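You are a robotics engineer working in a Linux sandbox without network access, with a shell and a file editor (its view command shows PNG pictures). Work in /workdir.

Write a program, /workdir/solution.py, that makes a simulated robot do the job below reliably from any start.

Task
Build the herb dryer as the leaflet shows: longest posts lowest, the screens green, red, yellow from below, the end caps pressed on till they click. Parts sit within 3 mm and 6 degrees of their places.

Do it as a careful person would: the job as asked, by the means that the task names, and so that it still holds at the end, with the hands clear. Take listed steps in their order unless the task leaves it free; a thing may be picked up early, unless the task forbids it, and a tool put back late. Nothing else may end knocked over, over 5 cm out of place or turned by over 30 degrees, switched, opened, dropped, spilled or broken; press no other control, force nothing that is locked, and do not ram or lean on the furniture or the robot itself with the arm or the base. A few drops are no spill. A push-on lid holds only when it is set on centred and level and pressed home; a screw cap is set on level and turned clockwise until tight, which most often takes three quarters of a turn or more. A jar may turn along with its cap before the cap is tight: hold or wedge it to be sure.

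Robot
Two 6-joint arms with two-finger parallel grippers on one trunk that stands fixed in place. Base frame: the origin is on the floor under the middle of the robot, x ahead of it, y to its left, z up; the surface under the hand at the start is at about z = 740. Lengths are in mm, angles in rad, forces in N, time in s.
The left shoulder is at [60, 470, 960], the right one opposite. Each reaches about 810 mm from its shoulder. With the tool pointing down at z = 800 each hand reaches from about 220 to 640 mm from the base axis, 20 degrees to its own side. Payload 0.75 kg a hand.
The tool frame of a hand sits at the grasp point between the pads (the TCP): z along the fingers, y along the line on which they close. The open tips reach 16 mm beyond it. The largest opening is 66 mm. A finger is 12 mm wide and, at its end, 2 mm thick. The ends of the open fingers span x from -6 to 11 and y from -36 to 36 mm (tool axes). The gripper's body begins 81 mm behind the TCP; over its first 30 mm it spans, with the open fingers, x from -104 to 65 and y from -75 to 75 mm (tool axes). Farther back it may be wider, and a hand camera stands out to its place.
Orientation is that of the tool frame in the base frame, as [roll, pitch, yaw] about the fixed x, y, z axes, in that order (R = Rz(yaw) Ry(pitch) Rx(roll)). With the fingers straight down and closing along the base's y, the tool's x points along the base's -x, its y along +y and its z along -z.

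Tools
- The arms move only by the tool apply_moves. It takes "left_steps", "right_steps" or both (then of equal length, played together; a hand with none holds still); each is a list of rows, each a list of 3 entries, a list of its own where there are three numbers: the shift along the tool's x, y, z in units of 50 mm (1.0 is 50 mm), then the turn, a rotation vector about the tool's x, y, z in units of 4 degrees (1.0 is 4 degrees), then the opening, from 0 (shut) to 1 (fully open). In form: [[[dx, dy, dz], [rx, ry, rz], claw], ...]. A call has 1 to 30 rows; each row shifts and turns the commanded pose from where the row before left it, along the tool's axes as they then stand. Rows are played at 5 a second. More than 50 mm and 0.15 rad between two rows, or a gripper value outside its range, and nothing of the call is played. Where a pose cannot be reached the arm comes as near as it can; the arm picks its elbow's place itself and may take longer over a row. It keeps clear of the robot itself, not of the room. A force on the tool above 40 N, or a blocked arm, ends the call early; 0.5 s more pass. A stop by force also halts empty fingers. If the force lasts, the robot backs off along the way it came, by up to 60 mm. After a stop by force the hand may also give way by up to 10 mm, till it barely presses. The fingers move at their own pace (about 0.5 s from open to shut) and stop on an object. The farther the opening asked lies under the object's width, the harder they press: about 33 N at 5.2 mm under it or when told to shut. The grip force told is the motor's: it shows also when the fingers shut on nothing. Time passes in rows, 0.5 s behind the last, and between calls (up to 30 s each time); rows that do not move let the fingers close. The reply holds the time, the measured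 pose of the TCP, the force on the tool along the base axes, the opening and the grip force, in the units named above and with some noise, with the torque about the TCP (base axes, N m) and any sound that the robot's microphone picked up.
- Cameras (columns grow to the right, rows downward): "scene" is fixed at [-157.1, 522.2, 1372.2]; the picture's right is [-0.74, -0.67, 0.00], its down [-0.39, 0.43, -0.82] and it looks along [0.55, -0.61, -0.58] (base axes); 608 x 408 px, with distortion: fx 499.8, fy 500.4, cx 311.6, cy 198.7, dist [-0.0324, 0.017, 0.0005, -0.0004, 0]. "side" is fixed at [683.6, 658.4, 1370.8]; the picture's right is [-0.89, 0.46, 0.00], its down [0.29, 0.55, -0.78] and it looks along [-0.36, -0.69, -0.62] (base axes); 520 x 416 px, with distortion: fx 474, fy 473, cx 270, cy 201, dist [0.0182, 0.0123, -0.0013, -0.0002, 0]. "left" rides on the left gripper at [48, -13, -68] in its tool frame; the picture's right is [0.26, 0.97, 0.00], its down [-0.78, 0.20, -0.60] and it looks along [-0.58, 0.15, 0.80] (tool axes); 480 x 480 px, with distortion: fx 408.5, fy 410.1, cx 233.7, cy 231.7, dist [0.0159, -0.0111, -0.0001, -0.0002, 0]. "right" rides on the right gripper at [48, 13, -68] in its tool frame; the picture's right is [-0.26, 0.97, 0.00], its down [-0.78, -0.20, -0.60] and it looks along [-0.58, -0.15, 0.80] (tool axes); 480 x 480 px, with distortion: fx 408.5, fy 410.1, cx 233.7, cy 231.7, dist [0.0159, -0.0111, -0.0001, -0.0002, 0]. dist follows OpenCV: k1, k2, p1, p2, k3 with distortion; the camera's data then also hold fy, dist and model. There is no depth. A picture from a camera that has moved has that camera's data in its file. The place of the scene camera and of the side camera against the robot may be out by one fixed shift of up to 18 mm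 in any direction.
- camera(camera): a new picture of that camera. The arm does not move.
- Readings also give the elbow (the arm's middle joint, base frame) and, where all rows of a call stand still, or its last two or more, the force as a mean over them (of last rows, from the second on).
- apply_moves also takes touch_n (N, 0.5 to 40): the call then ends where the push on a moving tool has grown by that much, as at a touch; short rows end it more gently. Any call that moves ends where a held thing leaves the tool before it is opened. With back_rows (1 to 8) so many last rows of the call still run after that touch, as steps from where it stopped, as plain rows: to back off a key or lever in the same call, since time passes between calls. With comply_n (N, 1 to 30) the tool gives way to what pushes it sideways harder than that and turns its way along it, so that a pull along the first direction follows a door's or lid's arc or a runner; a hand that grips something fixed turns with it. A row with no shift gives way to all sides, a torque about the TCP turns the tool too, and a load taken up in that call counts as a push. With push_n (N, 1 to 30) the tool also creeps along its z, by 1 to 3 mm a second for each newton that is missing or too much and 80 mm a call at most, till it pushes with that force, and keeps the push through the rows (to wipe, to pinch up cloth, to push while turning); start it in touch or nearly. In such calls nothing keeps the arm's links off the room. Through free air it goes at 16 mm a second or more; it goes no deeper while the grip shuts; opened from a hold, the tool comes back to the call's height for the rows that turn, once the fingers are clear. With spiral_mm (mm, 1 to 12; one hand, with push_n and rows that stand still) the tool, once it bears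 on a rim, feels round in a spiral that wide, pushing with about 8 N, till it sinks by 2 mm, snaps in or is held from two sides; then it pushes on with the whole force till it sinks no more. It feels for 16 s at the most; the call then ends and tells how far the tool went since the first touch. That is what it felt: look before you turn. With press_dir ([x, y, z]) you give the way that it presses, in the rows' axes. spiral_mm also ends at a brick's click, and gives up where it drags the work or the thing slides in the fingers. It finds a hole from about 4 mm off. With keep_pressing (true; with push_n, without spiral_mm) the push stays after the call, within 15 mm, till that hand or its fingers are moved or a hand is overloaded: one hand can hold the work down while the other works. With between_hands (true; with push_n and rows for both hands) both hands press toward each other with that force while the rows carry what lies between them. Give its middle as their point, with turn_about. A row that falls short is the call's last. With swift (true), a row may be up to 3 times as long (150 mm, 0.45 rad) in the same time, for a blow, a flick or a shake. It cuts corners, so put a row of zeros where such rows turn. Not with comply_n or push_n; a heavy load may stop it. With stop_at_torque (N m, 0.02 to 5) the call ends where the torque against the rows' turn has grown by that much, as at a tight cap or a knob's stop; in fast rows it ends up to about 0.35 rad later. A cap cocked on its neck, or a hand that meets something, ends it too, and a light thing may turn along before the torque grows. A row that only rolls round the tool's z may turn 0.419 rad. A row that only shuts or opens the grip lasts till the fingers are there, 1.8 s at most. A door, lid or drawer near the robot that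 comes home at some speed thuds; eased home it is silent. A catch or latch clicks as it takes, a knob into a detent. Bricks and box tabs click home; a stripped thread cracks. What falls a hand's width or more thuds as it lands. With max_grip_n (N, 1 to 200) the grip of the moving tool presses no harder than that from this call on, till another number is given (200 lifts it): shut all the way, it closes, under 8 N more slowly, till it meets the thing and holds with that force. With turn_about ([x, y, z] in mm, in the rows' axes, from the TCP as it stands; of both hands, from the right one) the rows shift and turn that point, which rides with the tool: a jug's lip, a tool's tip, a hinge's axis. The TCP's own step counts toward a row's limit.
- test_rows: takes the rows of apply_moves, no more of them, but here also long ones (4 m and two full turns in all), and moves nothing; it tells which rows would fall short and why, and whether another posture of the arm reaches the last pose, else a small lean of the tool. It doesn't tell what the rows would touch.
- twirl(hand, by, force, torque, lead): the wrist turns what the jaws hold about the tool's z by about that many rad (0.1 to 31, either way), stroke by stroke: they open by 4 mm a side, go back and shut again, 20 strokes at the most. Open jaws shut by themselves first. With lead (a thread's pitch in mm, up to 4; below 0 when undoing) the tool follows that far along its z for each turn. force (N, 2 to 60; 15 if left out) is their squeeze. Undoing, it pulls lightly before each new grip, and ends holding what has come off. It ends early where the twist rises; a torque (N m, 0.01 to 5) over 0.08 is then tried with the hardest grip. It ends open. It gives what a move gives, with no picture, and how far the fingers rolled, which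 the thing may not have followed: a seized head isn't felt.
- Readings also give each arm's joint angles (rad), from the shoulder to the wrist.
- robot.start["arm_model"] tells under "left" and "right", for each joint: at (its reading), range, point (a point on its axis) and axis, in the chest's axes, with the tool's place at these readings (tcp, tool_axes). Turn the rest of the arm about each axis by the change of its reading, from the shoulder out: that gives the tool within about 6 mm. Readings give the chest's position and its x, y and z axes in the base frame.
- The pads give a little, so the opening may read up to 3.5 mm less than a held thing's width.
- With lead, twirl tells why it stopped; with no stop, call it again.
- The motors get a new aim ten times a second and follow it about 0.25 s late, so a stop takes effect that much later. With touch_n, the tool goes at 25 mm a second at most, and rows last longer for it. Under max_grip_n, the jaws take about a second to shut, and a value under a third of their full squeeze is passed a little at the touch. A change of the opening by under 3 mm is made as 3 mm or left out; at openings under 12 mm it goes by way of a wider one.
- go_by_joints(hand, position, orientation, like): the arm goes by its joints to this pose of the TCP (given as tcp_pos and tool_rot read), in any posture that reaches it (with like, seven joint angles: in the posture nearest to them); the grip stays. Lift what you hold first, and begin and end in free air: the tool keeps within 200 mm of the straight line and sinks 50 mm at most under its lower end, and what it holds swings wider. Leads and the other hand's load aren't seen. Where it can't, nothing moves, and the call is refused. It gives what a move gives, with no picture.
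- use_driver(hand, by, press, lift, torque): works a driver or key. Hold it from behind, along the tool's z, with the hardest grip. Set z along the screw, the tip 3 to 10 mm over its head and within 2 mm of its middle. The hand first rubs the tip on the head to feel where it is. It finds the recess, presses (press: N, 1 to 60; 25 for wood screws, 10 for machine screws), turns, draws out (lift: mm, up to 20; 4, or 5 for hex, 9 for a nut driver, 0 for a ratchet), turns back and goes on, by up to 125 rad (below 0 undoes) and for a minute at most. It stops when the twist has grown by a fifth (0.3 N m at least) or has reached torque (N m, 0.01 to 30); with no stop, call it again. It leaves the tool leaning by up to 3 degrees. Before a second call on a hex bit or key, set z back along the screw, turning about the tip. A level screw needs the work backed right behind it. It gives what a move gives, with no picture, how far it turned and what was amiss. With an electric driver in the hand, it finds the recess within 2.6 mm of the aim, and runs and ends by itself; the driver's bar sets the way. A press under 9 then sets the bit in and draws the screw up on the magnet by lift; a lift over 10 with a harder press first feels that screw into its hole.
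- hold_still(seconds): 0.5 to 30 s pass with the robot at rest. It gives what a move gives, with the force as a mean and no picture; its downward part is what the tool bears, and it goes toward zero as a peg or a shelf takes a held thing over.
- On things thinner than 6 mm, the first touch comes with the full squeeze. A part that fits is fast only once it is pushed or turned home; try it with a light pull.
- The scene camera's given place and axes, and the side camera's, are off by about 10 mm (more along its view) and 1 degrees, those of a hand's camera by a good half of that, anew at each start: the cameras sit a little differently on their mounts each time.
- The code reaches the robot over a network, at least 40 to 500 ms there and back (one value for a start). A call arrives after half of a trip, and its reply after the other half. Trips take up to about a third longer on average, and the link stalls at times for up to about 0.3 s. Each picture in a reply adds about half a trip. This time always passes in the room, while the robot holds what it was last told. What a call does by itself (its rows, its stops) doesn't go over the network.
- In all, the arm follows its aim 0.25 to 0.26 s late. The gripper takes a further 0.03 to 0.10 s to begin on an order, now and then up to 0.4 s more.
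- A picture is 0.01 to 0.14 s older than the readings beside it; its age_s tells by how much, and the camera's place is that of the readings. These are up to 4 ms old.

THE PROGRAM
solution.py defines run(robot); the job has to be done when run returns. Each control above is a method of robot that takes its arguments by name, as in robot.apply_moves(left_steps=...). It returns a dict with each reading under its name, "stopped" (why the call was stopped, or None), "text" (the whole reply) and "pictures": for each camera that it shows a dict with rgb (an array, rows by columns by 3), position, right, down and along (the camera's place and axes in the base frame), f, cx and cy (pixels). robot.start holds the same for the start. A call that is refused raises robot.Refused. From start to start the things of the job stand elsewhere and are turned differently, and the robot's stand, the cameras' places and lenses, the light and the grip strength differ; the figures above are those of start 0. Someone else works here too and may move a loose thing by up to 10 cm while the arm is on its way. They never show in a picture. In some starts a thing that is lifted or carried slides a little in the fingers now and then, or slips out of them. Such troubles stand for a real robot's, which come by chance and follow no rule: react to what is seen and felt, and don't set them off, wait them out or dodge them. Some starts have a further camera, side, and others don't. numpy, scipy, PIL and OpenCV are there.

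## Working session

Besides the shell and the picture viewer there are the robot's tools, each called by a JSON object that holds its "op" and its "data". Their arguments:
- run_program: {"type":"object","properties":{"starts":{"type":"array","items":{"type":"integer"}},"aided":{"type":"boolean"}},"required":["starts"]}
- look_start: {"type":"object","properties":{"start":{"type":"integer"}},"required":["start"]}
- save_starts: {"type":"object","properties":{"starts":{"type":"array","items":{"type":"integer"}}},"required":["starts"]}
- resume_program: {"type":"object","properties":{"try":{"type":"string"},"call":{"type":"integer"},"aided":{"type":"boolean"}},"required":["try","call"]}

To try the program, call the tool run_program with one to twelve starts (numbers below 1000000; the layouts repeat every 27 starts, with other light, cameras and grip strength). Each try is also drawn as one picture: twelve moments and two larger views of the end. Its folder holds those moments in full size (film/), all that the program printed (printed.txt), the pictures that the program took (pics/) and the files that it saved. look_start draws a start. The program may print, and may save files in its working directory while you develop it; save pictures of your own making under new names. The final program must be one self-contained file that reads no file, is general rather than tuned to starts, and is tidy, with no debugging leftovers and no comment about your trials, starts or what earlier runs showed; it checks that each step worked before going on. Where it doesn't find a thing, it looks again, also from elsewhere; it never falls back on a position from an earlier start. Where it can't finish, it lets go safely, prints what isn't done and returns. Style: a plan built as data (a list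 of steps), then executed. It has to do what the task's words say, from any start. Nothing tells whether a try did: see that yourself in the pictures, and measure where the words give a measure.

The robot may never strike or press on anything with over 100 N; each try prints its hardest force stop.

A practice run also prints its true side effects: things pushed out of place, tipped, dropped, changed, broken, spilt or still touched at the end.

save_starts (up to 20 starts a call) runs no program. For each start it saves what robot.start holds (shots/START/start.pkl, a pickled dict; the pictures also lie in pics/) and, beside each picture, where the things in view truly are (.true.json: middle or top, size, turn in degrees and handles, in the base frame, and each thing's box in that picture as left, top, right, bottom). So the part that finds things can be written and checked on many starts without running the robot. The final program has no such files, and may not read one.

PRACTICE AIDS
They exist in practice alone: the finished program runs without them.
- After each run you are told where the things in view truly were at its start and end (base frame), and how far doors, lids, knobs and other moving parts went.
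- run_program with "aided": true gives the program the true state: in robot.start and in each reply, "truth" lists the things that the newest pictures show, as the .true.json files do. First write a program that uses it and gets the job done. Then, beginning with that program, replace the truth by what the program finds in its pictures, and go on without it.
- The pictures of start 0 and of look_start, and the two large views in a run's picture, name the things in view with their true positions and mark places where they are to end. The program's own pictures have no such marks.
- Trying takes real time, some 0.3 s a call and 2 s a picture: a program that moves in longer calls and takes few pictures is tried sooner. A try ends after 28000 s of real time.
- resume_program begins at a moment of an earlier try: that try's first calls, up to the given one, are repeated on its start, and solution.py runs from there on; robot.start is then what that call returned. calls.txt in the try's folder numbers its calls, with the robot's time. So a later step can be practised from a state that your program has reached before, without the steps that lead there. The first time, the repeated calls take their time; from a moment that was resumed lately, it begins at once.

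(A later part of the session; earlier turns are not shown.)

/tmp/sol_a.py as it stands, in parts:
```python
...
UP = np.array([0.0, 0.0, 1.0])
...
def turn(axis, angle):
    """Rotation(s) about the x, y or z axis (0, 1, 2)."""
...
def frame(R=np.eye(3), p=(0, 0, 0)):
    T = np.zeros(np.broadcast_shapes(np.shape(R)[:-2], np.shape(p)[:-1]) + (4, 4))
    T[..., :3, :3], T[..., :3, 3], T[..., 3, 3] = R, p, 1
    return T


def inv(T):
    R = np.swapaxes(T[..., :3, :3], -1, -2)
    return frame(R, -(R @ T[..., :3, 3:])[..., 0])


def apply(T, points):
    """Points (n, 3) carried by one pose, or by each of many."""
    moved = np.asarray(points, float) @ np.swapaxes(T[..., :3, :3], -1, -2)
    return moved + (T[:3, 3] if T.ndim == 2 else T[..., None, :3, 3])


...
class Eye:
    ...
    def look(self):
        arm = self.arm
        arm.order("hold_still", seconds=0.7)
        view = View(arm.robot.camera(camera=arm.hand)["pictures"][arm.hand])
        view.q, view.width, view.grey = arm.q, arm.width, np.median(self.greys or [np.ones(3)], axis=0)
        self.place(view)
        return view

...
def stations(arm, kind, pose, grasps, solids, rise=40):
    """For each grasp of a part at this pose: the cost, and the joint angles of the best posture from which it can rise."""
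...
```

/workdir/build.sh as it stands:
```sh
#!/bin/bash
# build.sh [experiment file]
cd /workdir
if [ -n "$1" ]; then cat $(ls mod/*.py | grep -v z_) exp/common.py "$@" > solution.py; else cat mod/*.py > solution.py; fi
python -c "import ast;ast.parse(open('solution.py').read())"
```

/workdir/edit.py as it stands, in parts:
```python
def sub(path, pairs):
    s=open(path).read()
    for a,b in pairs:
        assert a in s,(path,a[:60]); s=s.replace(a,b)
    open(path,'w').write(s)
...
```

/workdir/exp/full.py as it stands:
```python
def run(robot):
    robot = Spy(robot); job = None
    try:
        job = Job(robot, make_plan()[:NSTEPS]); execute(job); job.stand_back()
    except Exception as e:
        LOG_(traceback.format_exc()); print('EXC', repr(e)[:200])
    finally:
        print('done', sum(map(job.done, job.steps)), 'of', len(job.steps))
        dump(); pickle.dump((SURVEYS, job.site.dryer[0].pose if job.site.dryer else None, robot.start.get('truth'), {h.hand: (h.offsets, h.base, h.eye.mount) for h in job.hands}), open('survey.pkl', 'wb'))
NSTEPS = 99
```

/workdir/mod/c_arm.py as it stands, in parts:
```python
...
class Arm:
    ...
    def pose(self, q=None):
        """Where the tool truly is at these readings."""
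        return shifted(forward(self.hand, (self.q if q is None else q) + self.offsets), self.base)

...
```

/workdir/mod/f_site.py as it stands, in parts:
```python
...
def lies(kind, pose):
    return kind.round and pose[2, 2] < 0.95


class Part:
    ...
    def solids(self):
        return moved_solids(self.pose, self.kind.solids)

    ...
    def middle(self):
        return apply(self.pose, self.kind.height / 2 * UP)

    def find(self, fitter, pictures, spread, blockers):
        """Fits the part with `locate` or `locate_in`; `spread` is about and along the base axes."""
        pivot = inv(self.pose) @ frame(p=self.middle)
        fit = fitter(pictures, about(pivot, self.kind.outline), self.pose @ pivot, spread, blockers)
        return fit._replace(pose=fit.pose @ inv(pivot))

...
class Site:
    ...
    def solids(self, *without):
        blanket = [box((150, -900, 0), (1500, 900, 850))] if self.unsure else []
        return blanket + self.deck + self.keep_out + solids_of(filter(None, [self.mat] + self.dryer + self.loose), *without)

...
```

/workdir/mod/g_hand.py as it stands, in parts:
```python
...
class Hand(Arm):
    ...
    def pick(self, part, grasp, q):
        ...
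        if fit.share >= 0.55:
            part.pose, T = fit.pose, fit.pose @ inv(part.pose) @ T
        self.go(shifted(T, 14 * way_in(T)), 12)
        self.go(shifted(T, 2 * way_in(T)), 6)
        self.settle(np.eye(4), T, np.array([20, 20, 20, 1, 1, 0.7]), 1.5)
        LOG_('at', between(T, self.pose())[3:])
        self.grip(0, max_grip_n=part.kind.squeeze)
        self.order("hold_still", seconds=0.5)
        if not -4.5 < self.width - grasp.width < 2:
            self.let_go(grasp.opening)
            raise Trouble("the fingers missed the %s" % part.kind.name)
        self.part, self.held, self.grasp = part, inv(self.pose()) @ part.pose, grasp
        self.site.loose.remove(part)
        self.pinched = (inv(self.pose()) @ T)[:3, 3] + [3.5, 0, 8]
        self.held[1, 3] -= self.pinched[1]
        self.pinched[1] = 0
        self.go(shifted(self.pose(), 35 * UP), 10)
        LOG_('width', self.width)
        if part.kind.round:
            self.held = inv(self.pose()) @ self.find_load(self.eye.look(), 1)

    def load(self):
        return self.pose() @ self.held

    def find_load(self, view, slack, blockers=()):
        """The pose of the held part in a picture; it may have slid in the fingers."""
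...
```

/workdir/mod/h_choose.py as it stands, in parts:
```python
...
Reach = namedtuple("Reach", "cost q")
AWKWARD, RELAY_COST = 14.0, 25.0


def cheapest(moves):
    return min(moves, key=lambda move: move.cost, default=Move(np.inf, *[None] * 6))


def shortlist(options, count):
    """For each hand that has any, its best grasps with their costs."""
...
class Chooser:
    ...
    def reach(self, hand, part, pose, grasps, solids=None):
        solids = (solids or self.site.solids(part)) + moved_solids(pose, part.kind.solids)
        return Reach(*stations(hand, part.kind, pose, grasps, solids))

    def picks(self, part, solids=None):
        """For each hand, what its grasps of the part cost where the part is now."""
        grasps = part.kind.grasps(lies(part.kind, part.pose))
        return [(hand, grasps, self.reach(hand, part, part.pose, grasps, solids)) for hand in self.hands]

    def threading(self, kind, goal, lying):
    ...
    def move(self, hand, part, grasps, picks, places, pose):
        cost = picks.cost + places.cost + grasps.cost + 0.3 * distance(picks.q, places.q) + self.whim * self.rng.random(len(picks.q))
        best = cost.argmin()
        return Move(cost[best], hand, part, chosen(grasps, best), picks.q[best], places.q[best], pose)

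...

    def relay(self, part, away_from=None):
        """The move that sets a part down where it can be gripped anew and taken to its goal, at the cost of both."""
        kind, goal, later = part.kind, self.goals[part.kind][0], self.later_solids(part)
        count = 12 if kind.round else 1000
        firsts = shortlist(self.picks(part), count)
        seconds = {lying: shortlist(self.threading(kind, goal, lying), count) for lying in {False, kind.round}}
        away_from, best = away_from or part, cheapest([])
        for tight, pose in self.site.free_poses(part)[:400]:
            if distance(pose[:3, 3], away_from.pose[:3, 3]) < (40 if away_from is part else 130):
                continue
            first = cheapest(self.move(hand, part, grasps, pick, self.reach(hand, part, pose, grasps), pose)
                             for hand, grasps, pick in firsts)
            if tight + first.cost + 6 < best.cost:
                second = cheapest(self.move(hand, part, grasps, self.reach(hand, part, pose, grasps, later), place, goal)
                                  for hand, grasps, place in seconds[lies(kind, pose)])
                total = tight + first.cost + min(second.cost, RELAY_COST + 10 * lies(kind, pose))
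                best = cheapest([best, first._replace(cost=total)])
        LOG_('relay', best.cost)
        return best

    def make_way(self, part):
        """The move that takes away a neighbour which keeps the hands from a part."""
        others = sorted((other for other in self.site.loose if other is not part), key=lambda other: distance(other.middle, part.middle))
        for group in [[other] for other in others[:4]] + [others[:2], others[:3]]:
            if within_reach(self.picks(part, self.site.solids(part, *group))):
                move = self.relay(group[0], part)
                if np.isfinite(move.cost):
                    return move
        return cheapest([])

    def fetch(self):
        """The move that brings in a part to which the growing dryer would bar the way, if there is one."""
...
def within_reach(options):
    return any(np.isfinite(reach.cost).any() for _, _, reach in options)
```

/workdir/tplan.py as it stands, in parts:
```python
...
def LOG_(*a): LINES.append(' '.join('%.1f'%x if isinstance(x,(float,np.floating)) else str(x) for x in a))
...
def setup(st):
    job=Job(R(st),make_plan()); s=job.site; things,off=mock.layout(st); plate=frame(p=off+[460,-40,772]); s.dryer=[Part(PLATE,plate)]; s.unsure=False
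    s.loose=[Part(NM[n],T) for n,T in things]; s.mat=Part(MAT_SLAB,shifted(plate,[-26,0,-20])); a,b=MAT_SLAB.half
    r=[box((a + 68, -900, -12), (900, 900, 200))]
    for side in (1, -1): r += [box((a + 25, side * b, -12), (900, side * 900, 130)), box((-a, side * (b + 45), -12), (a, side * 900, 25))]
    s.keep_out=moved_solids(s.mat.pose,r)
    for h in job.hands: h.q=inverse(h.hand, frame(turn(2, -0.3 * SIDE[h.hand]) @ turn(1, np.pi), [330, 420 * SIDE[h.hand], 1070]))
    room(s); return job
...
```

```bash
cd /workdir && cat edit.py && python - <<'E'
from edit import *
sub('mod/f_site.py', [('''    def find(self, fitter, pictures, spread, blockers):''','''    def swivelled(self, angle):
        """Its pose, turned about the plumb line through its anchor."""
        anchor = frame(p=apply(self.pose, self.kind.anchor))
        return anchor @ frame(turn(2, angle)) @ inv(anchor) @ self.pose

    def find(self, fitter, pictures, spread, blockers):''')])
E
cat > t41.py <<'E'
from tplan import *
for st in map(int,sys.argv[1:]):
    job=setup(st); s=job.site
    for part in s.loose:
        if not lies(part.kind,part.pose): continue
        grasps=part.kind.grasps(True); solids=s.solids(part)+part.solids; out=[]
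        for a in (0,-0.2,0.2,-0.35,0.35):
            t0=time.time(); best=(np.inf,)
            for h in job.hands:
                c,q=stations(h,part.kind,part.swivelled(a),grasps,solids); c=c+grasps.cost; i=c.argmin()
                best=min(best,(c[i],h.hand[0],grasps.cost[i],q[i][1]))
            out.append('%.2f: '%a+' '.join(x if isinstance(x,str) else '%.2f'%x for x in best))
        print(st,part.kind.name,part.middle.round(),'%.1fs'%(time.time()-t0),' | '.join(out),flush=True)
E
OMP_NUM_THREADS=1 python t41.py 3 5 6 9 11 12 13 14 15 > /tmp/a.txt 2>&1 &
cd /workdir; OMP_NUM_THREADS=1 python t41.py 16 17 19 20 21 22 24 25 26; wait; cat /tmp/a.txt
```

```text
def sub(path, pairs):
    s=open(path).read()
    for a,b in pairs:
        assert a in s,(path,a[:60]); s=s.replace(a,b)
    open(path,'w').write(s)
def cut(path,a,b,new):
    s=open(path).read(); i=s.index(a); j=s.index(b,i) if b else len(s)
    open(path,'w').write(s[:i]+new+s[j:])
16 short post [ 656. -348.  750.] 0.4s 0.00: 11.31 r 3.10 0.81 | -0.20: 5.94 r 0.00 0.83 | 0.20: 7.44 r 1.00 0.80 | -0.35: 6.85 r 0.00 0.86 | 0.35: 5.52 r 0.00 0.81
17 medium post [ 698. -299.  750.] 0.4s 0.00: inf | -0.20: inf | 0.20: 13.41 r 5.60 1.02 | -0.35: 12.57 r 4.50 1.13 | 0.35: 12.23 r 5.00 0.99
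19 short post [ 644. -341.  750.] 0.5s 0.00: 4.79 r 0.00 0.80 | -0.20: 4.64 r 0.00 0.85 | 0.20: 6.26 r 1.50 0.80 | -0.35: 4.64 r 0.00 0.86 | 0.35: 5.83 r 0.50 0.82
20 short post [ 638. -269.  750.] 0.5s 0.00: 9.48 r 4.00 0.95 | -0.20: 7.32 r 1.50 1.01 | 0.20: inf | -0.35: 6.52 r 2.00 1.01 | 0.35: 13.77 r 5.60 0.99
20 short post [643.  46. 750.] 0.1s 0.00: inf | -0.20: 10.60 l 2.60 1.19 | 0.20: inf | -0.35: 10.58 l 2.60 1.17 | 0.35: inf
21 medium post [648. 213. 750.] 0.3s 0.00: 4.94 l 0.00 0.95 | -0.20: 5.11 l 0.00 0.92 | 0.20: 5.02 l 0.00 1.02 | -0.35: 5.74 l 0.00 0.94 | 0.35: 5.26 l 0.00 1.06
21 short post [ 641. -316.  750.] 0.5s 0.00: inf | -0.20: inf | 0.20: inf | -0.35: inf | 0.35: inf
22 medium post [644.  68. 750.] 0.1s 0.00: inf | -0.20: inf | 0.20: inf | -0.35: inf | 0.35: inf
24 medium post [641.  85. 750.] 0.1s 0.00: 8.46 l 2.10 1.17 | -0.20: 6.99 l 1.50 1.18 | 0.20: 10.40 l 2.10 1.20 | -0.35: 6.68 l 0.50 1.16 | 0.35: inf
25 short post [649. 211. 750.] 0.3s 0.00: 6.34 l 1.50 0.99 | -0.20: 6.17 l 1.50 0.95 | 0.20: 5.95 l 1.50 1.02 | -0.35: 6.29 l 1.50 0.95 | 0.35: 7.43 l 1.50 0.99
26 short post [ 650. -187.  750.] 0.4s 0.00: 7.87 r 1.50 1.07 | -0.20: 7.18 r 2.50 1.05 | 0.20: 8.08 r 2.10 1.08 | -0.35: 6.47 r 1.50 1.11 | 0.35: 9.11 r 2.10 1.04
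3 medium post [648. 104. 750.] 0.1s 0.00: 9.91 l 3.10 1.15 | -0.20: 7.64 l 2.50 1.16 | 0.20: 13.42 l 5.60 1.18 | -0.35: 7.52 l 1.00 1.18 | 0.35: inf
5 medium post [640. 228. 750.] 0.4s 0.00: 4.87 l 0.00 0.95 | -0.20: 5.14 l 0.00 0.90 | 0.20: 4.88 l 0.00 0.98 | -0.35: 7.11 l 1.50 0.86 | 0.35: 5.04 l 0.00 1.01
6 medium post [ 748. -304.  750.] 0.2s 0.00: 5.63 r 0.00 1.17 | -0.20: 6.35 r 1.50 1.19 | 0.20: 11.89 r 5.00 1.10 | -0.35: 8.81 r 1.50 1.19 | 0.35: 12.14 r 4.00 1.19
9 medium post [ 645. -299.  750.] 0.4s 0.00: 5.86 r 0.00 0.85 | -0.20: 6.01 r 0.00 0.90 | 0.20: 5.63 r 0.00 0.88 | -0.35: 6.87 r 0.00 0.94 | 0.35: 6.21 r 0.50 0.86
11 medium post [641. 194. 750.] 0.3s 0.00: 4.85 l 0.00 0.98 | -0.20: 4.97 l 0.00 0.95 | 0.20: 4.97 l 0.00 1.02 | -0.35: 5.75 l 0.00 0.94 | 0.35: 5.26 l 0.00 1.10
11 short post [648. 108. 750.] 0.2s 0.00: inf | -0.20: inf | 0.20: 10.48 l 4.00 1.15 | -0.35: inf | 0.35: 10.14 l 2.10 1.18
12 medium post [ 698. -234.  750.] 0.3s 0.00: 5.62 r 0.00 1.04 | -0.20: 6.44 r 0.50 1.12 | 0.20: 5.58 r 0.00 1.09 | -0.35: 6.39 r 0.00 1.17 | 0.35: 7.28 r 1.50 1.08
13 short post [649. 124. 750.] 0.2s 0.00: 7.84 l 2.10 1.10 | -0.20: 6.90 l 2.10 1.06 | 0.20: 9.59 l 2.10 1.12 | -0.35: 6.51 l 1.50 1.05 | 0.35: 11.14 l 4.60 1.15
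14 medium post [652. 348. 750.] 0.4s 0.00: 6.12 l 1.00 0.78 | -0.20: 10.24 l 2.50 0.77 | 0.20: 5.15 l 0.00 0.84 | -0.35: inf | 0.35: 5.18 l 0.00 0.86
14 short post [ 646. -232.  750.] 0.4s 0.00: 7.95 r 2.10 1.04 | -0.20: 7.10 r 2.10 1.05 | 0.20: 12.01 r 4.60 1.05 | -0.35: 8.17 r 0.50 1.12 | 0.35: inf
15 medium post [645. 204. 750.] 0.3s 0.00: 4.91 l 0.00 0.96 | -0.20: 5.26 l 0.00 0.94 | 0.20: 5.20 l 0.00 0.99 | -0.35: 6.90 l 1.50 0.91 | 0.35: 5.28 l 0.00 1.06
```

```bash
cd /workdir && cp -r mod old_mod_ctx7 && python - <<'E'
from edit import *
sub('mod/h_choose.py', [
('''    def picks(self, part, solids=None):
        """For each hand, what its grasps of the part cost where the part is now."""
        grasps = part.kind.grasps(lies(part.kind, part.pose))
        return [(hand, grasps, self.reach(hand, part, part.pose, grasps, solids)) for hand in self.hands]
''','''    def picks(self, part, solids=None, skew=0):
        """For each hand, what its grasps of the part cost where the part is now, with the fingers askew by this angle."""
        grasps, solids = part.kind.grasps(lies(part.kind, part.pose)), (solids or self.site.solids(part)) + part.solids
        return [(hand, grasps, Reach(*stations(hand, part.kind, part.swivelled(skew), grasps, solids))) for hand in self.hands]
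'''),
('def relay(self, part, away_from=None):','def relay(self, part, away_from=None, skew=0):'),
('firsts = shortlist(self.picks(part), count)','firsts = shortlist(self.picks(part, skew=skew), count)'),
('''        """The move that takes away a neighbour which keeps the hands from a part."""''',
 '''        """The move that takes away a neighbour which keeps the hands from a part; or else one that takes the part askew."""'''),
('''                if np.isfinite(move.cost):
                    return move
        return cheapest([])
''','''                if np.isfinite(move.cost):
                    return move
        skews = [skew for skew in SKEWS if lies(part.kind, part.pose) and within_reach(self.picks(part, skew=skew))]
        return cheapest(self.relay(part, skew=skew) for skew in skews[:2] if abs(skew) == abs(skews[0]))
'''),
('AWKWARD, RELAY_COST = 14.0, 25.0\n','AWKWARD, RELAY_COST = 14.0, 25.0\nSKEWS = (0.2, -0.2, 0.35, -0.35)\n'),
])
sub('mod/g_hand.py', [
('''        if not -4.5 < self.width - grasp.width < 2:
''','''        along, across = part.pose[:3, 2], self.pose()[:3, 1]
        skew = np.arctan(along @ across / (np.cross(along, UP) @ across)) if lies(part.kind, part.pose) else 0
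        if not -4.5 < self.width - grasp.width < 2 + 15 * abs(skew):
'''),
('''self.part, self.held, self.grasp = part, inv(self.pose()) @ part.pose, grasp''','''self.part, self.held, self.grasp = part, inv(self.pose()) @ part.swivelled(skew / 2), grasp'''),
('''            self.held = inv(self.pose()) @ self.find_load(self.eye.look(), 1)
''','''            self.held = inv(self.pose()) @ self.find_load(self.eye.look(), 1 + 10 * abs(skew))
'''),
("LOG_('width', self.width)","LOG_('width', self.width, skew)"),
])
E
cat lib.py | head -20; OMP_NUM_THREADS=1 timeout 550 python tplan.py 20
```

```text
# offline helpers
import glob,pickle,json,time,sys
for f in sorted(glob.glob('/workdir/mod/*.py')): exec(compile(open(f).read(),f,'exec'))
np.set_printoptions(precision=2,suppress=True,linewidth=200)
def drawfit(v,s=1.5,gamma=0.7,last=None):
    im=(255*(np.clip(v.image,0,255)[...,::-1]/255)**gamma).astype(np.uint8); im[~v.free]=(im[~v.free]*0.6+[60,0,0]).astype(np.uint8)
    im=cv2.resize(im,None,fx=s,fy=s,interpolation=cv2.INTER_CUBIC)
    for l in (last or ([v.last] if hasattr(v,'last') else [])):
        for p,m,c in zip(*l[:3]): cv2.circle(im,tuple(np.round((p+.5)*s-.5).astype(int).tolist()),1,(0,255,0) if abs(m)<1 and c>2 else (0,0,255),-1)
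    return im
def sheet(ims,cols,name='v/a.png'):
    h=max(i.shape[0] for i in ims); w=max(i.shape[1] for i in ims); M=np.zeros(((len(ims)+cols-1)//cols*h,cols*w,3),np.uint8)
    for k,i in enumerate(ims): M[k//cols*h:k//cols*h+i.shape[0],k%cols*w:k%cols*w+i.shape[1]]=i
    cv2.imwrite(name,M)
Part.upright=property(lambda s:s.pose[2,2]>0.95)
20 [ 460. -140.] 163s Lr30/6 Lr10/5 Lr20/5 Lr10/5 Gr35/9 Mr20/5 Mr10/6 Ml30/6 Mr20/6 Rr0/8 Sl40/8 Sr10/6 [Sr110/24>[  16. -200.] 23.5] Sr40/10 [Sl130/30>[-127.   82.] 29.7] Sr40/10 Yl50/10 Mr5/6 Er20/9 pr24 Er20/8 pr6 Er10/7 pr6 Er10/7 pr6
```

```bash
cd /workdir && ./build.sh exp/full.py && python -c "import ast;ast.parse(open('solution.py').read())" && python -m pyflakes solution.py 2>&1 | head; sed -n 1,200p mock.py | head -80
```

```text
python3.13: No module named pyflakes
"""Offline stand-in for the robot (smoke tests): python mock.py START [solution.py]"""
import sys, os, json, pickle, time, glob
exec(''.join(open(f'/workdir/mod/{f}.py').read() for f in ('a_geom', 'a_shapes', 'b_kit')))
NAMES = {'long post': (LONG, (150, 85, 45)), 'medium post': (MEDIUM, (200, 170, 125)), 'short post': (SHORT, (60, 38, 28)), 'green drying screen': (GREEN, (60, 150, 75)),
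         'red drying screen': (RED, (170, 40, 45)), 'yellow drying screen': (YELLOW, (215, 170, 40)), 'muslin cover': (COVER, (215, 213, 205)), 'end cap': (CAP, (45, 100, 190))}
NAMES = {n: (k, tuple(np.minimum(k.colour * 95, 255))) for n, (k, c) in NAMES.items()}
def layout(st):
    out = []
    for t in json.load(open(f'/workdir/shots/{st % 27}/pics/000_scene.true.json'))['things']:
        if t['name'] == 'end cap': continue
        k = NAMES[t['name']][0]; c = np.array(t['centre'], float)
        if t['tilt'] > 45:
            R = turn(2, (np.radians(t["yaw"]) + np.pi) % np.pi - np.pi / 2) @ turn(1, np.pi / 2); c[2] = 750; out.append([t['name'], frame(R, c - R[:, 2] * k.height / 2)])
        else: out.append([t['name'], frame(p=[c[0], c[1], t['foot_top_z'][0]])])
    off = [p for k, p in out if k.startswith('green')][0][:3, 3] - [360, 265, 760]
    return out + [['end cap', frame(p=off + [x, y, 752])] for x, y in ((330, -118), (330, -66), (330, -14), (333, 141))], off
def render(T, pic, solids):
    n = 480; f, cx, cy = pic['f'], pic['cx'], pic['cy']; fy = pic['fy']
    u, v = np.meshgrid(np.arange(n, dtype=np.float32), np.arange(n, dtype=np.float32)); D = np.dstack([(u - cx) / f, (v - cy) / fy, np.ones_like(u)])
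    Z = np.full((n, n), 1e9, np.float32); im = np.full((n, n, 3), 40, np.float32); sg = np.array(list(product((1, -1), repeat=3)))
    for s, col in solids:
        M = inv(s.pose) @ T; c = apply(inv(M), sg * s.half)
        if (c[:, 2] < 5).all(): continue
        if (c[:, 2] > 5).all():
            p = c[:, :2] / c[:, 2:] * [f, fy] + [cx, cy]; lo = np.clip(p.min(0), 0, n).astype(int); hi = np.clip(p.max(0) + 2, 0, n).astype(int)
        else: lo, hi = (0, 0), (n, n)
        w = np.s_[lo[1]:hi[1], lo[0]:hi[0]]
        if D[w].size == 0: continue
        r = D[w] @ M[:3, :3].T.astype(np.float32) + 1e-9; o = M[:3, 3].astype(np.float32); h = s.half.astype(np.float32)
        a, b = (-h - o) / r, (h - o) / r; en, le = np.minimum(a, b), np.maximum(a, b)
        if s.round:
            sq = (r[..., :2] ** 2).sum(-1); m = -(r[..., :2] @ o[:2]) / sq; sp = np.sqrt(np.maximum(m ** 2 - (o[:2] @ o[:2] - h[0] ** 2) / sq, 0))
            en[..., :2], le[..., :2] = (m - sp)[..., None], (m + sp)[..., None]
        t = en.max(-1); hit = (t < le.min(-1)) & (t > 0) & (t < Z[w])
        if not hit.any(): continue
        ax = en[hit].argmax(-1); N = -np.eye(3)[ax] * np.sign(r[hit])
        if s.round: P = o + r[hit] * t[hit][:, None]; N = np.where((ax < 2)[:, None], P * [1, 1, 0] / h[0], N)
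        Z[w][hit] = t[hit]; im[w][hit] = np.outer(0.62 + 0.33 * (N @ s.pose[:3, :3].T) @ unit([-.35, .25, 1]), col)
    return np.clip(cv2.GaussianBlur(im, (0, 0), 0.6) + np.random.normal(0, 1.5, im.shape), 0, 255).astype(np.uint8)
class Robot:
    class Refused(Exception): pass
    LAG = np.array([[-2, 7, -3, -3, -1, -3], [3, 52, 13, 3, 6, 3]]) / 1000
    def __init__(s, st):
        s.rng = np.random.default_rng(st); s0 = pickle.load(open(f'/workdir/shots/{st % 27}/start.pkl', 'rb')); s.things, s.off = layout(st); s.t = 0; s.calls = 0; s.pics = 0
        s.q = {h: np.delete(s0[h + '_joint angles'], 2) * READING_SIGNS[h] for h in SIDE}; s.aim = dict(s.q); s.T = {h: forward(h, s.q[h]) for h in SIDE}
        s.err = {h: s.rng.normal(size=6) * [.005, .004, .004, .03, .03, .03] for h in SIDE}; s.width = {h: 66. for h in SIDE}; s.held = {h: None for h in SIDE}
        s.pic = {h: {k: v for k, v in s0['pictures'][h].items() if k not in ('dist', 'rgb')} for h in SIDE}
        s.mount = {h: inv(frame(Rotation.from_euler('xyz', s0[h + '_tool_rot']).as_matrix(), s0[h + '_tcp_pos'])) @ frame(Rotation.from_matrix(np.c_[p['right'], p['down'], p['along']]).as_matrix(), p['position']) for h, p in s.pic.items()}
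        o = s.off; s.plate = frame(p=o + [460, -40, 772])
        s.fixed = [(box((200, -900, 700), (1000, 900, 740)), (190, 140, 90)), (box(o + [264, -440, 740], o + [604, 360, 752]), (115, 135, 150)), (box(o + [700, -200, 740], o + [900, 200, 950]), (200, 200, 195))]
        s.fixed += [(x, (190, 150, 50) if x.round else (95, 95, 95)) for x in moved_solids(s.plate, PLATE.solids)]
        s.start = s.reply(); s.start['pictures'] = {h: s.camera(h)['pictures'][h] for h in SIDE}; s.hits = {}
    def true(s, h): return forward(h, s.q[h] + s.err[h])
    def truth(s):
        out = []
        for n, T in s.things:
            k = NAMES[n][0]; tilt = np.degrees(np.arccos(np.clip(T[2, 2], -1, 1)))
            out.append(dict(name=n, centre=apply(T, k.height / 2 * UP).tolist(), tilt=round(tilt), yaw=np.degrees(np.arctan2(T[1, 2], T[0, 2])), foot_top_z=[T[2, 3], T[2, 3] + k.height]))
        return out
    def reply(s, text=''):
        r = dict(time=s.t, stopped=None, text=text, pictures={}, truth=s.truth()); s.calls += 1
        for h in SIDE:
            T = forward(h, s.q[h]); r.update({h + '_tcp_pos': T[:3, 3].round(1).tolist(), h + '_tool_rot': Rotation.from_matrix(T[:3, :3]).as_euler('xyz').round(3).tolist(), h + '_contact_force': [0, 0, 0],
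                h + '_grip_width': s.width[h], h + '_grip_force': 0, h + '_joint angles': np.insert(s.q[h] * READING_SIGNS[h], 2, 0).round(3).tolist()})
        return r
    def camera(s, camera):
        h = camera; s.pics += 1; solids = s.fixed + [(x, NAMES[n][1]) for n, T in s.things for x in moved_solids(T, NAMES[n][0].solids)]
        solids += [(cylinder(4.5, k.seat - 1, k.seat + .05, c)._replace(pose=T @ cylinder(4.5, k.seat - 1, k.seat + .05, c).pose), (20, 20, 20)) for n, T in s.things for k in [NAMES[n][0]] if not k.round for c in CORNERS]
        C = forward(h, s.q[h]) @ s.mount[h]; p = dict(s.pic[h], position=C[:3, 3], right=C[:3, 0], down=C[:3, 1], along=C[:3, 2])
        p['rgb'] = render(s.true(h) @ s.mount[h], p, solids); return dict(stopped=None, text='taken', pictures={h: p}, truth=s.truth())
    def step(s, h, aim):
        s.aim[h] = aim; a = aim + s.rng.normal(size=6) * .0007; s.q[h] = np.clip(s.q[h], a + s.LAG[0], a + s.LAG[1]); T = s.true(h)
        if s.held[h]: s.held[h][0][1] = T @ s.held[h][1]
        B, op = gripper_balls(h); P = apply(T, B[:, :3] + np.outer(op, [0, s.width[h], 0])); mine = s.held[h] and s.held[h][0]
        for n, sol in [('fixed', [x for x, c in s.fixed])] + [(t[0], moved_solids(t[1], NAMES[t[0]][0].solids)) for t in s.things if t is not mine and distance(t[1][:3, 3], T[:3, 3]) < 300]:
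            g = min((gap_to(x, P) - B[:, 3]).min() for x in sol)
            if g < -1.2: s.hits[s.calls, n] = round(g, 1)
    def apply_moves(s, left_steps=None, right_steps=None, **k):
        text = 'sound: click' if k.get('push_n') else ''
        for h, rows in (('left', left_steps), ('right', right_steps)):
```

{"op": "run_program", "data": {"starts": [47,38], "aided": true}}

```text
start 47: the program ran to its end; ended at 1468 s after 933 calls; force stops 0; side effects: none; picture: runs/018_start47/film.png
truly, at the start (base frame, mm): long post middle [540.0, -12.0, 794.0], turned -90.0 degrees; long post middle [460.0, -320.0, 794.0], turned -90.0 degrees; long post middle [380.0, 40.0, 794.0], turned -90.0 degrees; long post middle [460.0, -268.0, 794.0], turned -90.0 degrees; green drying screen middle [360.0, 165.0, 769.0], turned -90.0 degrees; medium post middle [582.0, -315.0, 787.0], turned 173.0 degrees; medium post middle [370.0, -52.0, 787.0], turned 90.0 degrees; medium post middle [534.0, -256.0, 787.0], turned -82.0 degrees; medium post middle [493.0, -16.0, 787.0], turned -112.0 degrees; red drying screen middle [510.0, -445.0, 769.0], turned -90.0 degrees; short post middle [638.0, -269.0, 755.0], turned -93.0 degrees; short post middle [643.0, 46.0, 750.0], turned 92.0 degrees; short post middle [318.0, -273.0, 784.0], turned -139.0 degrees; short post middle [438.0, -22.0, 784.0], turned 74.0 degrees; yellow drying screen middle [510.0, 165.0, 769.0], turned -90.0 degrees; muslin cover middle [360.0, -445.0, 773.0], turned -90.0 degrees
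truly, at the end (base frame, mm): long post middle [414.0, -210.0, 814.0], turned -77.0 degrees; long post middle [414.0, -70.0, 814.0], turned -101.0 degrees; long post middle [506.0, -210.0, 814.0], turned -125.0 degrees; green drying screen middle [460.0, -139.0, 837.0], turned -90.0 degrees; medium post middle [507.0, -70.0, 881.0], turned -163.0 degrees; medium post middle [506.0, -210.0, 881.0], turned 130.0 degrees; medium post middle [414.0, -209.0, 881.0], turned 0.0 degrees; medium post middle [414.0, -70.0, 881.0], turned -87.0 degrees; red drying screen middle [460.0, -139.0, 897.0], turned -91.0 degrees; short post middle [415.0, -69.0, 938.0], turned 20.0 degrees; short post middle [414.0, -209.0, 938.0], turned -70.0 degrees; short post middle [506.0, -210.0, 938.0], turned -166.0 degrees; short post middle [507.0, -70.0, 938.0], turned 121.0 degrees; yellow drying screen middle [461.0, -139.0, 943.0], turned -91.0 degrees; muslin cover middle [461.0, -139.0, 965.0], turned -90.0 degrees; end cap middle [506.0, -210.0, 972.0], turned 62.0 degrees
fit short post: the right arm fell short
survey: the right arm fell short
done 29 of 29

start 38: the program ran to its end; ended at 1831 s after 906 calls; force stops 0; side effects: none; picture: runs/018_start38/film.png
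truly, at the start (base frame, mm): long post middle [540.0, 38.0, 794.0], turned -90.0 degrees; long post middle [460.0, -270.0, 794.0], turned -90.0 degrees; long post middle [380.0, 90.0, 794.0], turned -90.0 degrees; long post middle [460.0, -218.0, 794.0], turned -90.0 degrees; green drying screen middle [360.0, 215.0, 769.0], turned -90.0 degrees; medium post middle [596.0, -285.0, 787.0], turned 50.0 degrees; medium post middle [571.0, 100.0, 787.0], turned -105.0 degrees; medium post middle [508.0, -251.0, 787.0], turned -166.0 degrees; medium post middle [641.0, 194.0, 750.0], turned -91.0 degrees; red drying screen middle [510.0, -395.0, 769.0], turned -90.0 degrees; short post middle [289.0, -171.0, 784.0], turned -43.0 degrees; short post middle [294.0, 61.0, 784.0], turned -98.0 degrees; short post middle [305.0, -275.0, 784.0], turned 47.0 degrees; short post middle [648.0, 108.0, 750.0], turned 89.0 degrees; yellow drying screen middle [510.0, 215.0, 769.0], turned -90.0 degrees; muslin cover middle [360.0, -395.0, 773.0], turned -90.0 degrees
truly, at the end (base frame, mm): long post middle [506.0, -20.0, 814.0], turned -100.0 degrees; long post middle [414.0, -160.0, 814.0], turned -80.0 degrees; long post middle [414.0, -20.0, 814.0], turned -87.0 degrees; long post middle [506.0, -160.0, 814.0], turned -111.0 degrees; green drying screen middle [460.0, -90.0, 837.0], turned -90.0 degrees; medium post middle [506.0, -20.0, 881.0], turned 77.0 degrees; medium post middle [414.0, -20.0, 881.0], turned -124.0 degrees; medium post middle [506.0, -160.0, 881.0], turned -153.0 degrees; medium post middle [415.0, -160.0, 881.0], turned -142.0 degrees; red drying screen middle [460.0, -91.0, 897.0], turned -90.0 degrees; short post middle [506.0, -160.0,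 938.0], turned -55.0 degrees; short post middle [506.0, -20.0, 938.0], turned -116.0 degrees; short post middle [413.0, -21.0, 938.0], turned 58.0 degrees; short post middle [415.0, -160.0, 938.0], turned -28.0 degrees; yellow drying screen middle [460.0, -90.0, 943.0], turned -90.0 degrees; muslin cover middle [460.0, -90.0, 965.0], turned -90.0 degrees
fit short post: the short post is not where it was seen
done 29 of 29
```

```bash
cd /workdir && cat brief.sh && ./brief.sh runs/018_start47/log.txt 170 | tail -70
```

```text
#!/bin/bash
# brief.sh logfile : the main lines of a log
grep -v "^ *[0-9]* *[0-9.]*  *\(load\|goal\|hover\|down\|seat\|seen\|at\|width\|pick\|end\|-\|+\|push\|touch\|set\|cal\) " "$1" | cut -c1-${2:-200}
  12   17.9 plate right (480, 0) 465.99 -128.88 [0.  0.  1.8]
 111  189.1 views 0 12
 111  189.1 mat 0.94 [ -0.    0.    0.  -25.1  -0.5 -20.3]
 111  189.1 dryer 0.81 [-0.   0.   0.  -0.5  0.1  0.1]
 111  189.1 guess short post [639.2  64.8 750. ] [1. 0. 0.]
 119  233.4 views 1 2
 119  233.4 guess short post [ 649.5 -253.1  750. ] [1. 0. 0.]
 127  249.7 views 2 2
 127  249.7 relay inf
 127  249.7 == long post right cost 6.40 [541.4   1.5 794. ] up [ 0. -0.  1.] to [509.7 -57.4 772. ] [0. 0. 1.] tilt 30 [ 0.   0.  51.9] 38.00 [ 0.9  1.   0.8 -0.4  0.9  
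 156  311.8 == long post right cost 5.37 [ 470.3 -258.   794.4] up [-0.  0.  1.] to [ 514.2 -197.4  772. ] [0. 0. 1.] tilt 10 [ 2.4  0.  51.5] 38.00 [ 0.5  0.5  1.8  0.1 
 186  355.8 == long post right cost 5.38 [379.6  48.1 794.1] up [0. 0. 1.] to [417.8 -60.4 772. ] [0. 0. 1.] tilt 20 [ 1.2  0.  51.8] 38.00 [ 1.   0.9  1.1 -0.   0.8 -0.1
 215  395.9 == long post right cost 5.03 [ 472.2 -310.2  794.4] up [-0.  0.  1.] to [ 422.3 -200.3  772. ] [0. 0. 1.] tilt 10 [ 2.4  0.  51.5] 38.00 [ 0.4  0.4  1.9 -0.1 
 243  430.7 == green screen right cost 9.42 [355.4 173.  770. ] up [ 0. -0.  1.] to [ 466.  -128.9  828. ] [0. 0. 1.] tilt 35 [-51.   -1.7  22.8] 30 [ 1.1  1.1  0.8  0.3 
 273  469.4 == medium post right cost 5.45 [ 594.  -301.   787.5] up [-0.  0.  1.] to [509.7 -57.4 846. ] [0. 0. 1.] tilt 20 [ 1.2  0.  37.8] 38.00 [ 0.3  0.7  1.5 -0.1  
 306  519.7 == medium post right cost 5.69 [372.5 -44.2 787.3] up [ 0. -0.  1.] to [ 514.2 -197.4  846. ] [0. 0. 1.] tilt 10 [ 2.4  0.  37.5] 38.00 [ 1.   0.8  1.3 -0.3  
 334  561.7 == medium post left cost 6.28 [494.4  -3.9 787. ] up [-0.  0.  1.] to [417.8 -60.4 846. ] [0. 0. 1.] tilt 30 [ 0.   0.  37.9] 38.00 [-0.7  1.   1.  -0.5  0.7 
 365  604.0 == medium post right cost 6.17 [ 543.9 -243.5  787.1] up [-0. -0.  1.] to [ 422.3 -200.3  846. ] [0. 0. 1.] tilt 20 [-5.3  0.  35.4] 38.00 [0.3 0.9 1.2 0.3 1.
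 396  646.9 == red screen right cost 8.09 [ 526.4 -433.4  770. ] up [-0.  0.  1.] to [ 466.  -128.9  888. ] [0. 0. 1.] tilt 5 [-51.    2.8  21.2] 30 [ 0.1  0.5  1.9  0.  
 428  689.8 == short post left cost 8.19 [439.5 -11.8 784.6] up [0. 0. 1.] to [509.7 -57.4 906. ] [0. 0. 1.] tilt 40 [-1.2  0.  28.8] 38.00 [-0.7  0.9  1.2 -0.9  0.7  1.5
 460  743.7 == short post right cost 5.90 [ 328.3 -267.5  784.8] up [-0.  0.  1.] to [ 514.2 -197.4  906. ] [0. 0. 1.] tilt 10 [ 2.4  0.  28.5] 38.00 [ 0.6  0.3  2.3  0.1
 489  790.6 relay 22.95
 489  790.6 == short post right cost 22.95 [ 648.6 -252.6  755.8] up [ 1.  -0.1  0.2] to [ 305.5 -126.4  761.8] [-0.3 -1.   0. ] tilt 100 [-9.2  0.  16.8] 38.00 [ 0.4  0.
 513  838.5 == short post right cost 10.46 [ 296.9 -155.3  761.8] up [-0.3 -1.   0. ] to [417.8 -60.4 906. ] [0. 0. 1.] tilt 30 [-8.   0.  28.9] 38.00 [ 0.7  0.6  2.5 -0.
 544  882.6 relay 27.21
 544  882.6 == short post left cost 27.21 [640.5  64.2 749.3] up [1.  0.1 0. ] to [ 305.5 -126.4  761.8] [-0.3 -1.   0. ] tilt 125 [-12.2   0.   12.7] 38.00 [-0.7  1.2  0
 569  930.8 == short post right cost 10.23 [ 295.4 -158.5  761.8] up [-0.3 -1.   0. ] to [ 422.3 -200.3  906. ] [0. 0. 1.] tilt 30 [-8.   0.  28.9] 38.00 [ 0.8  0.6  2.5 
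 580  952.9 TROUBLE the right arm fell short
 583  956.0 TROUBLE the right arm fell short
 628 1026.1 views 3 12
 641 1050.0 views 4 3
 641 1050.0 dryer 0.87 [-0.   0.  -0.   0.2  0.3  0.4]
 641 1050.0 == short post right cost 11.67 [ 289.1 -168.   762.4] up [-0.4 -0.9  0. ] to [ 422.3 -200.3  906. ] [0. 0. 1.] tilt 50 [-9.9  0.  20.7] 38.00 [ 0.9  0.4  2.4 
 670 1098.7 == yellow screen left cost 10.55 [505.6 178.2 769.1] up [0. 0. 1.] to [ 466.  -128.9  934. ] [0. 0. 1.] tilt 50 [-51.    3.9  21.7] 30 [-0.3  0.7  1.8  1.7 -0
 701 1149.2 == muslin cover right cost 5.81 [ 376.2 -438.2  773.5] up [-0.  0.  1.] to [ 466.  -128.9  952. ] [0. 0. 1.] tilt 5 [ 2.8  0.  29.2] 30 [ 0.1  0.2  2.3 -0.1  
 735 1198.3 == end cap right cost 8.46 [ 334.5 -107.2  761.7] up [ 0. -0.  1.] to [509.7 -57.4 961. ] [0. 0. 1.] tilt 20 [-0.1  0.  22.1] 38.90 [ 0.9  0.5  2.   0.   0.3 
 766 1249.9 == press right 8.20 tilt 24 [ 0.7  0.6  0.9 -0.   1.2 -0.2]
 778 1262.7 !! apply_moves None ['heard: snap']
 780 1265.2 == end cap right cost 6.94 [325.7 -27.  761.6] up [-0. -0.  1.] to [ 514.2 -197.4  961. ] [0. 0. 1.] tilt 10 [ 1.7  0.  22. ] 38.90 [ 1.1  0.7  1.5 -0.1  0.8 
 811 1308.4 == press right 6.46 tilt 6 [ 0.6  0.5  1.  -0.1  1.5  0. ]
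 824 1322.1 !! apply_moves None ['heard: snap']
 826 1324.9 == end cap right cost 7.63 [ 336.2 -159.4  761.7] up [0. 0. 1.] to [417.8 -60.4 961. ] [0. 0. 1.] tilt 20 [-0.1  0.  22.1] 38.90 [ 0.8  0.4  2.1  0.2  0.3 -0.
 857 1366.4 == press right 6.90 tilt 12 [ 0.9  0.5  1.  -0.1  1.4 -0. ]
 870 1380.3 !! apply_moves None ['heard: snap']
 872 1383.3 == end cap right cost 7.29 [ 338.3 -211.8  761.8] up [-0. -0.  1.] to [ 422.3 -200.3  961. ] [0. 0. 1.] tilt 10 [ 1.7  0.  22. ] 38.90 [ 0.7  0.4  2.1  0.1  0
 901 1420.0 == press right 6.02 tilt 6 [ 0.7  0.3  1.4 -0.1  1.4 -0.1]
 914 1434.2 !! apply_moves None ['heard: snap']
 926 1456.0 views 5 3
 926 1456.0 dryer 0.84 [-0.   0.  -0.  -0.1 -0.2  0.4]
```

View /workdir/runs/018_start47/film.png

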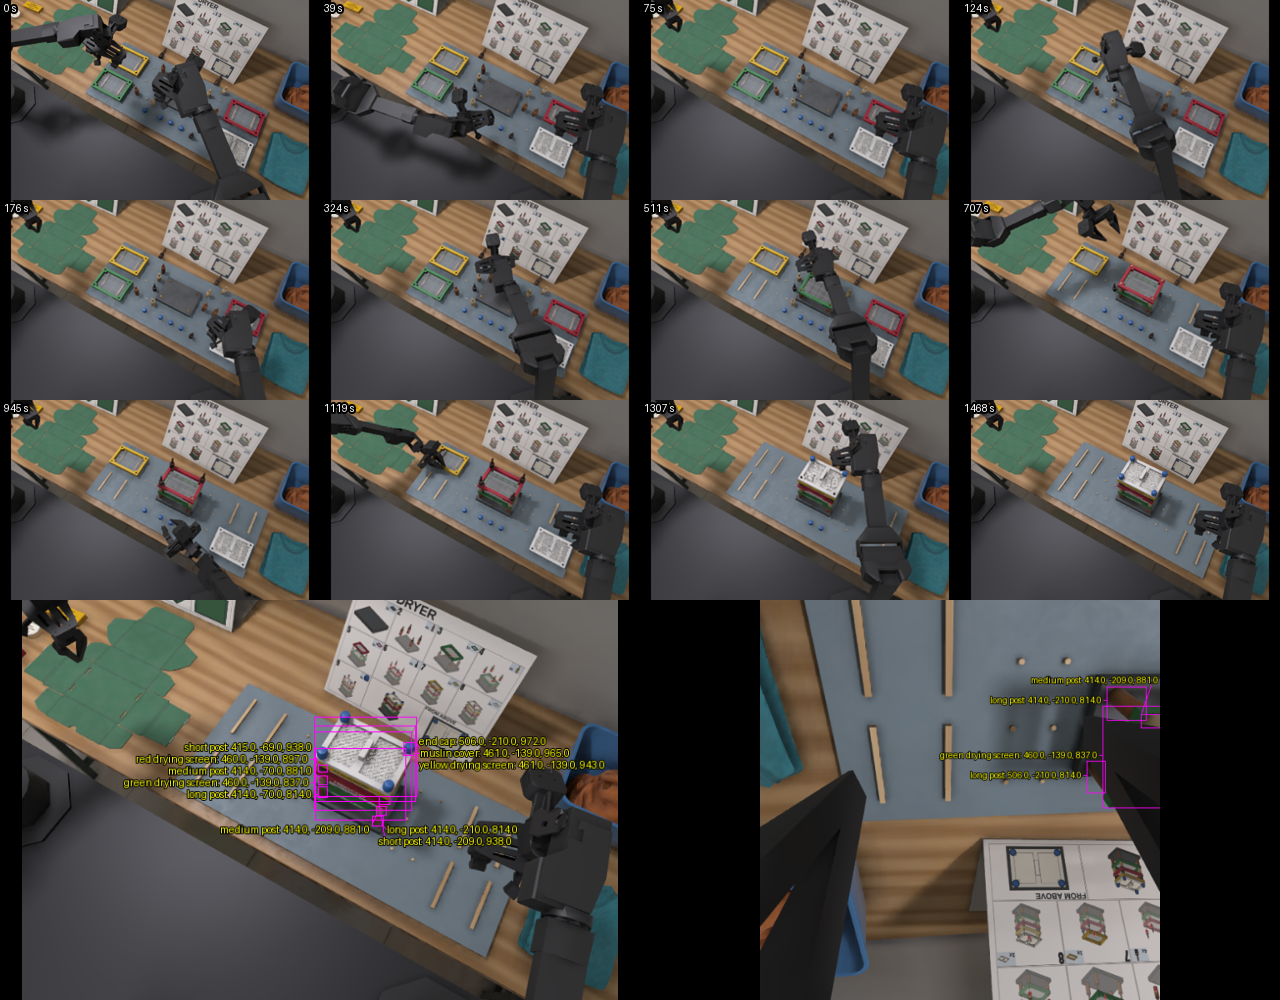

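```bash
cd /workdir && awk '$1>=544 && $1<=600' runs/018_start47/log.txt | cut -c1-260; python - <<'E'
import pickle,numpy as np
L=pickle.load(open('/workdir/runs/018_start47/log.pkl','rb'))
for i in range(572,590):
    n,k,r=L[i]
    if 'right_joint angles' in r:
        t=[l for l in r['text'].split('\n') if 'reach' in l or 'short' in l]
        print(i,n,len(k.get('right_steps',[])),np.round(r['right_tcp_pos']),np.round(r['right_joint angles'],2),r['right_grip_width'],[x[:330] for x in t])
E
```

```text
 544  882.6   end 0.93 43.76 [-0.1  0.1 -0.  -0.1 -0.2  0.9]
 544  882.6 relay 27.21
 544  882.6 == short post left cost 27.21 [640.5  64.2 749.3] up [1.  0.1 0. ] to [ 305.5 -126.4  761.8] [-0.3 -1.   0. ] tilt 125 [-12.2   0.   12.7] 38.00 [-0.7  1.2  0.7  0.3  0.7 -0.8] [-1.1  1.1  0.9 -0.7  0.8  1.2]
 551  903.3 pick 0.81 106.56 [ 0.2 -0.5 -1.5]
 553  906.2 at [-1.4 -0.2 -1.4]
 556  910.6 width 18.90 -0.20
 558  911.9 load 3 0.62 59.04 [ 0.6 14.5 -0.2] [ 2.  -1.1 -5.4]
 563  922.1 load 3 0.56 54.37 [-0.2  4.5 -0.2] [ 1.4 -0.2 -0.2]
 566  926.5   set [ 0.4 -1.1  0.4 -1.4 -3.2  1.8] [-5.7  6.6  5.5]
 567  927.8   set [-0.  -0.2  0.1  0.  -1.3  1.4] [-7.7  7.3  5.3]
 569  930.8 == short post right cost 10.23 [ 295.4 -158.5  761.8] up [-0.3 -1.   0. ] to [ 422.3 -200.3  906. ] [0. 0. 1.] tilt 30 [-8.   0.  28.9] 38.00 [ 0.8  0.6  2.5 -0.6 -1.  -0. ] [0.4 0.5 1.4 0.4 1.5 1. ]
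 576  948.8 pick 0.93 24.52 [-3.3 -7.6 -0.1]
 579  951.8 pick 0.89 83.79 [ -4.  -10.4   0.8]
 580  952.9 TROUBLE the right arm fell short
 583  956.0 TROUBLE the right arm fell short
572 apply_moves 6 [ 277. -143.  813.] [ 0.75  0.43  0.    2.53 -0.61 -0.89  0.07] 37.7 []
573 apply_moves 2 [ 278. -142.  812.] [ 0.76  0.44  0.    2.52 -0.61 -0.9   0.06] 47.7 []
574 hold_still 0 [ 278. -142.  813.] [ 0.76  0.44  0.    2.52 -0.61 -0.9   0.06] 47.7 []
576 apply_moves 4 [ 276. -146.  785.] [ 0.75  0.55  0.    2.51 -0.58 -0.96  0.02] 38.5 []
577 hold_still 0 [ 277. -146.  785.] [ 0.75  0.55  0.    2.51 -0.58 -0.97  0.02] 38.5 []
579 apply_moves 3 [ 277. -146.  784.] [ 0.75  0.56  0.    2.51 -0.56 -0.98  0.  ] 38.5 ["right hand out of reach, approached as far as the arm can: row 2 (row 2: the arm would meet the robot's body; short by 6.0 mm and 0.035 rad)"]
580 hold_still 0 [ 276. -145.  783.] [ 0.75  0.56  0.    2.51 -0.56 -0.98  0.  ] 38.5 []
581 hold_still 0 [ 276. -146.  783.] [ 0.75  0.56  0.    2.51 -0.56 -0.98  0.  ] 38.5 []
582 apply_moves 6 [ 274. -145.  784.] [ 0.76  0.54  0.    2.51 -0.56 -0.95  0.03] 38.5 ["right hand out of reach, approached as far as the arm can: row 2 (row 2: the arm would meet the robot's body; short by 3.0 mm and 0.0 rad)"]
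583 hold_still 0 [ 273. -145.  785.] [ 0.76  0.54  0.    2.52 -0.56 -0.95  0.03] 38.5 []
584 hold_still 0 [ 273. -146.  785.] [ 0.76  0.54  0.    2.52 -0.56 -0.95  0.03] 38.5 []
585 apply_moves 6 [ 273. -145.  838.] [ 0.77  0.3   0.    2.55 -0.64 -0.78  0.17] 38.5 []
586 apply_moves 5 [ 255. -164.  924.] [ 0.78 -0.08  0.    2.67 -0.7  -0.66  0.28] 38.5 []
587 go_by_joints 0 [ 322. -192.  918.] [ 0.7  -0.09  0.    2.56 -0.63 -0.37  0.25] 38.5 []
588 apply_moves 18 [ 333. -419. 1064.] [ 0.19 -0.26  0.    1.84 -0.01  1.58 -0.1 ] 38.5 []
589 apply_moves 0 [ 333. -419. 1064.] [ 0.19 -0.26  0.    1.84 -0.01  1.58 -0.1 ] 38.5 []
```

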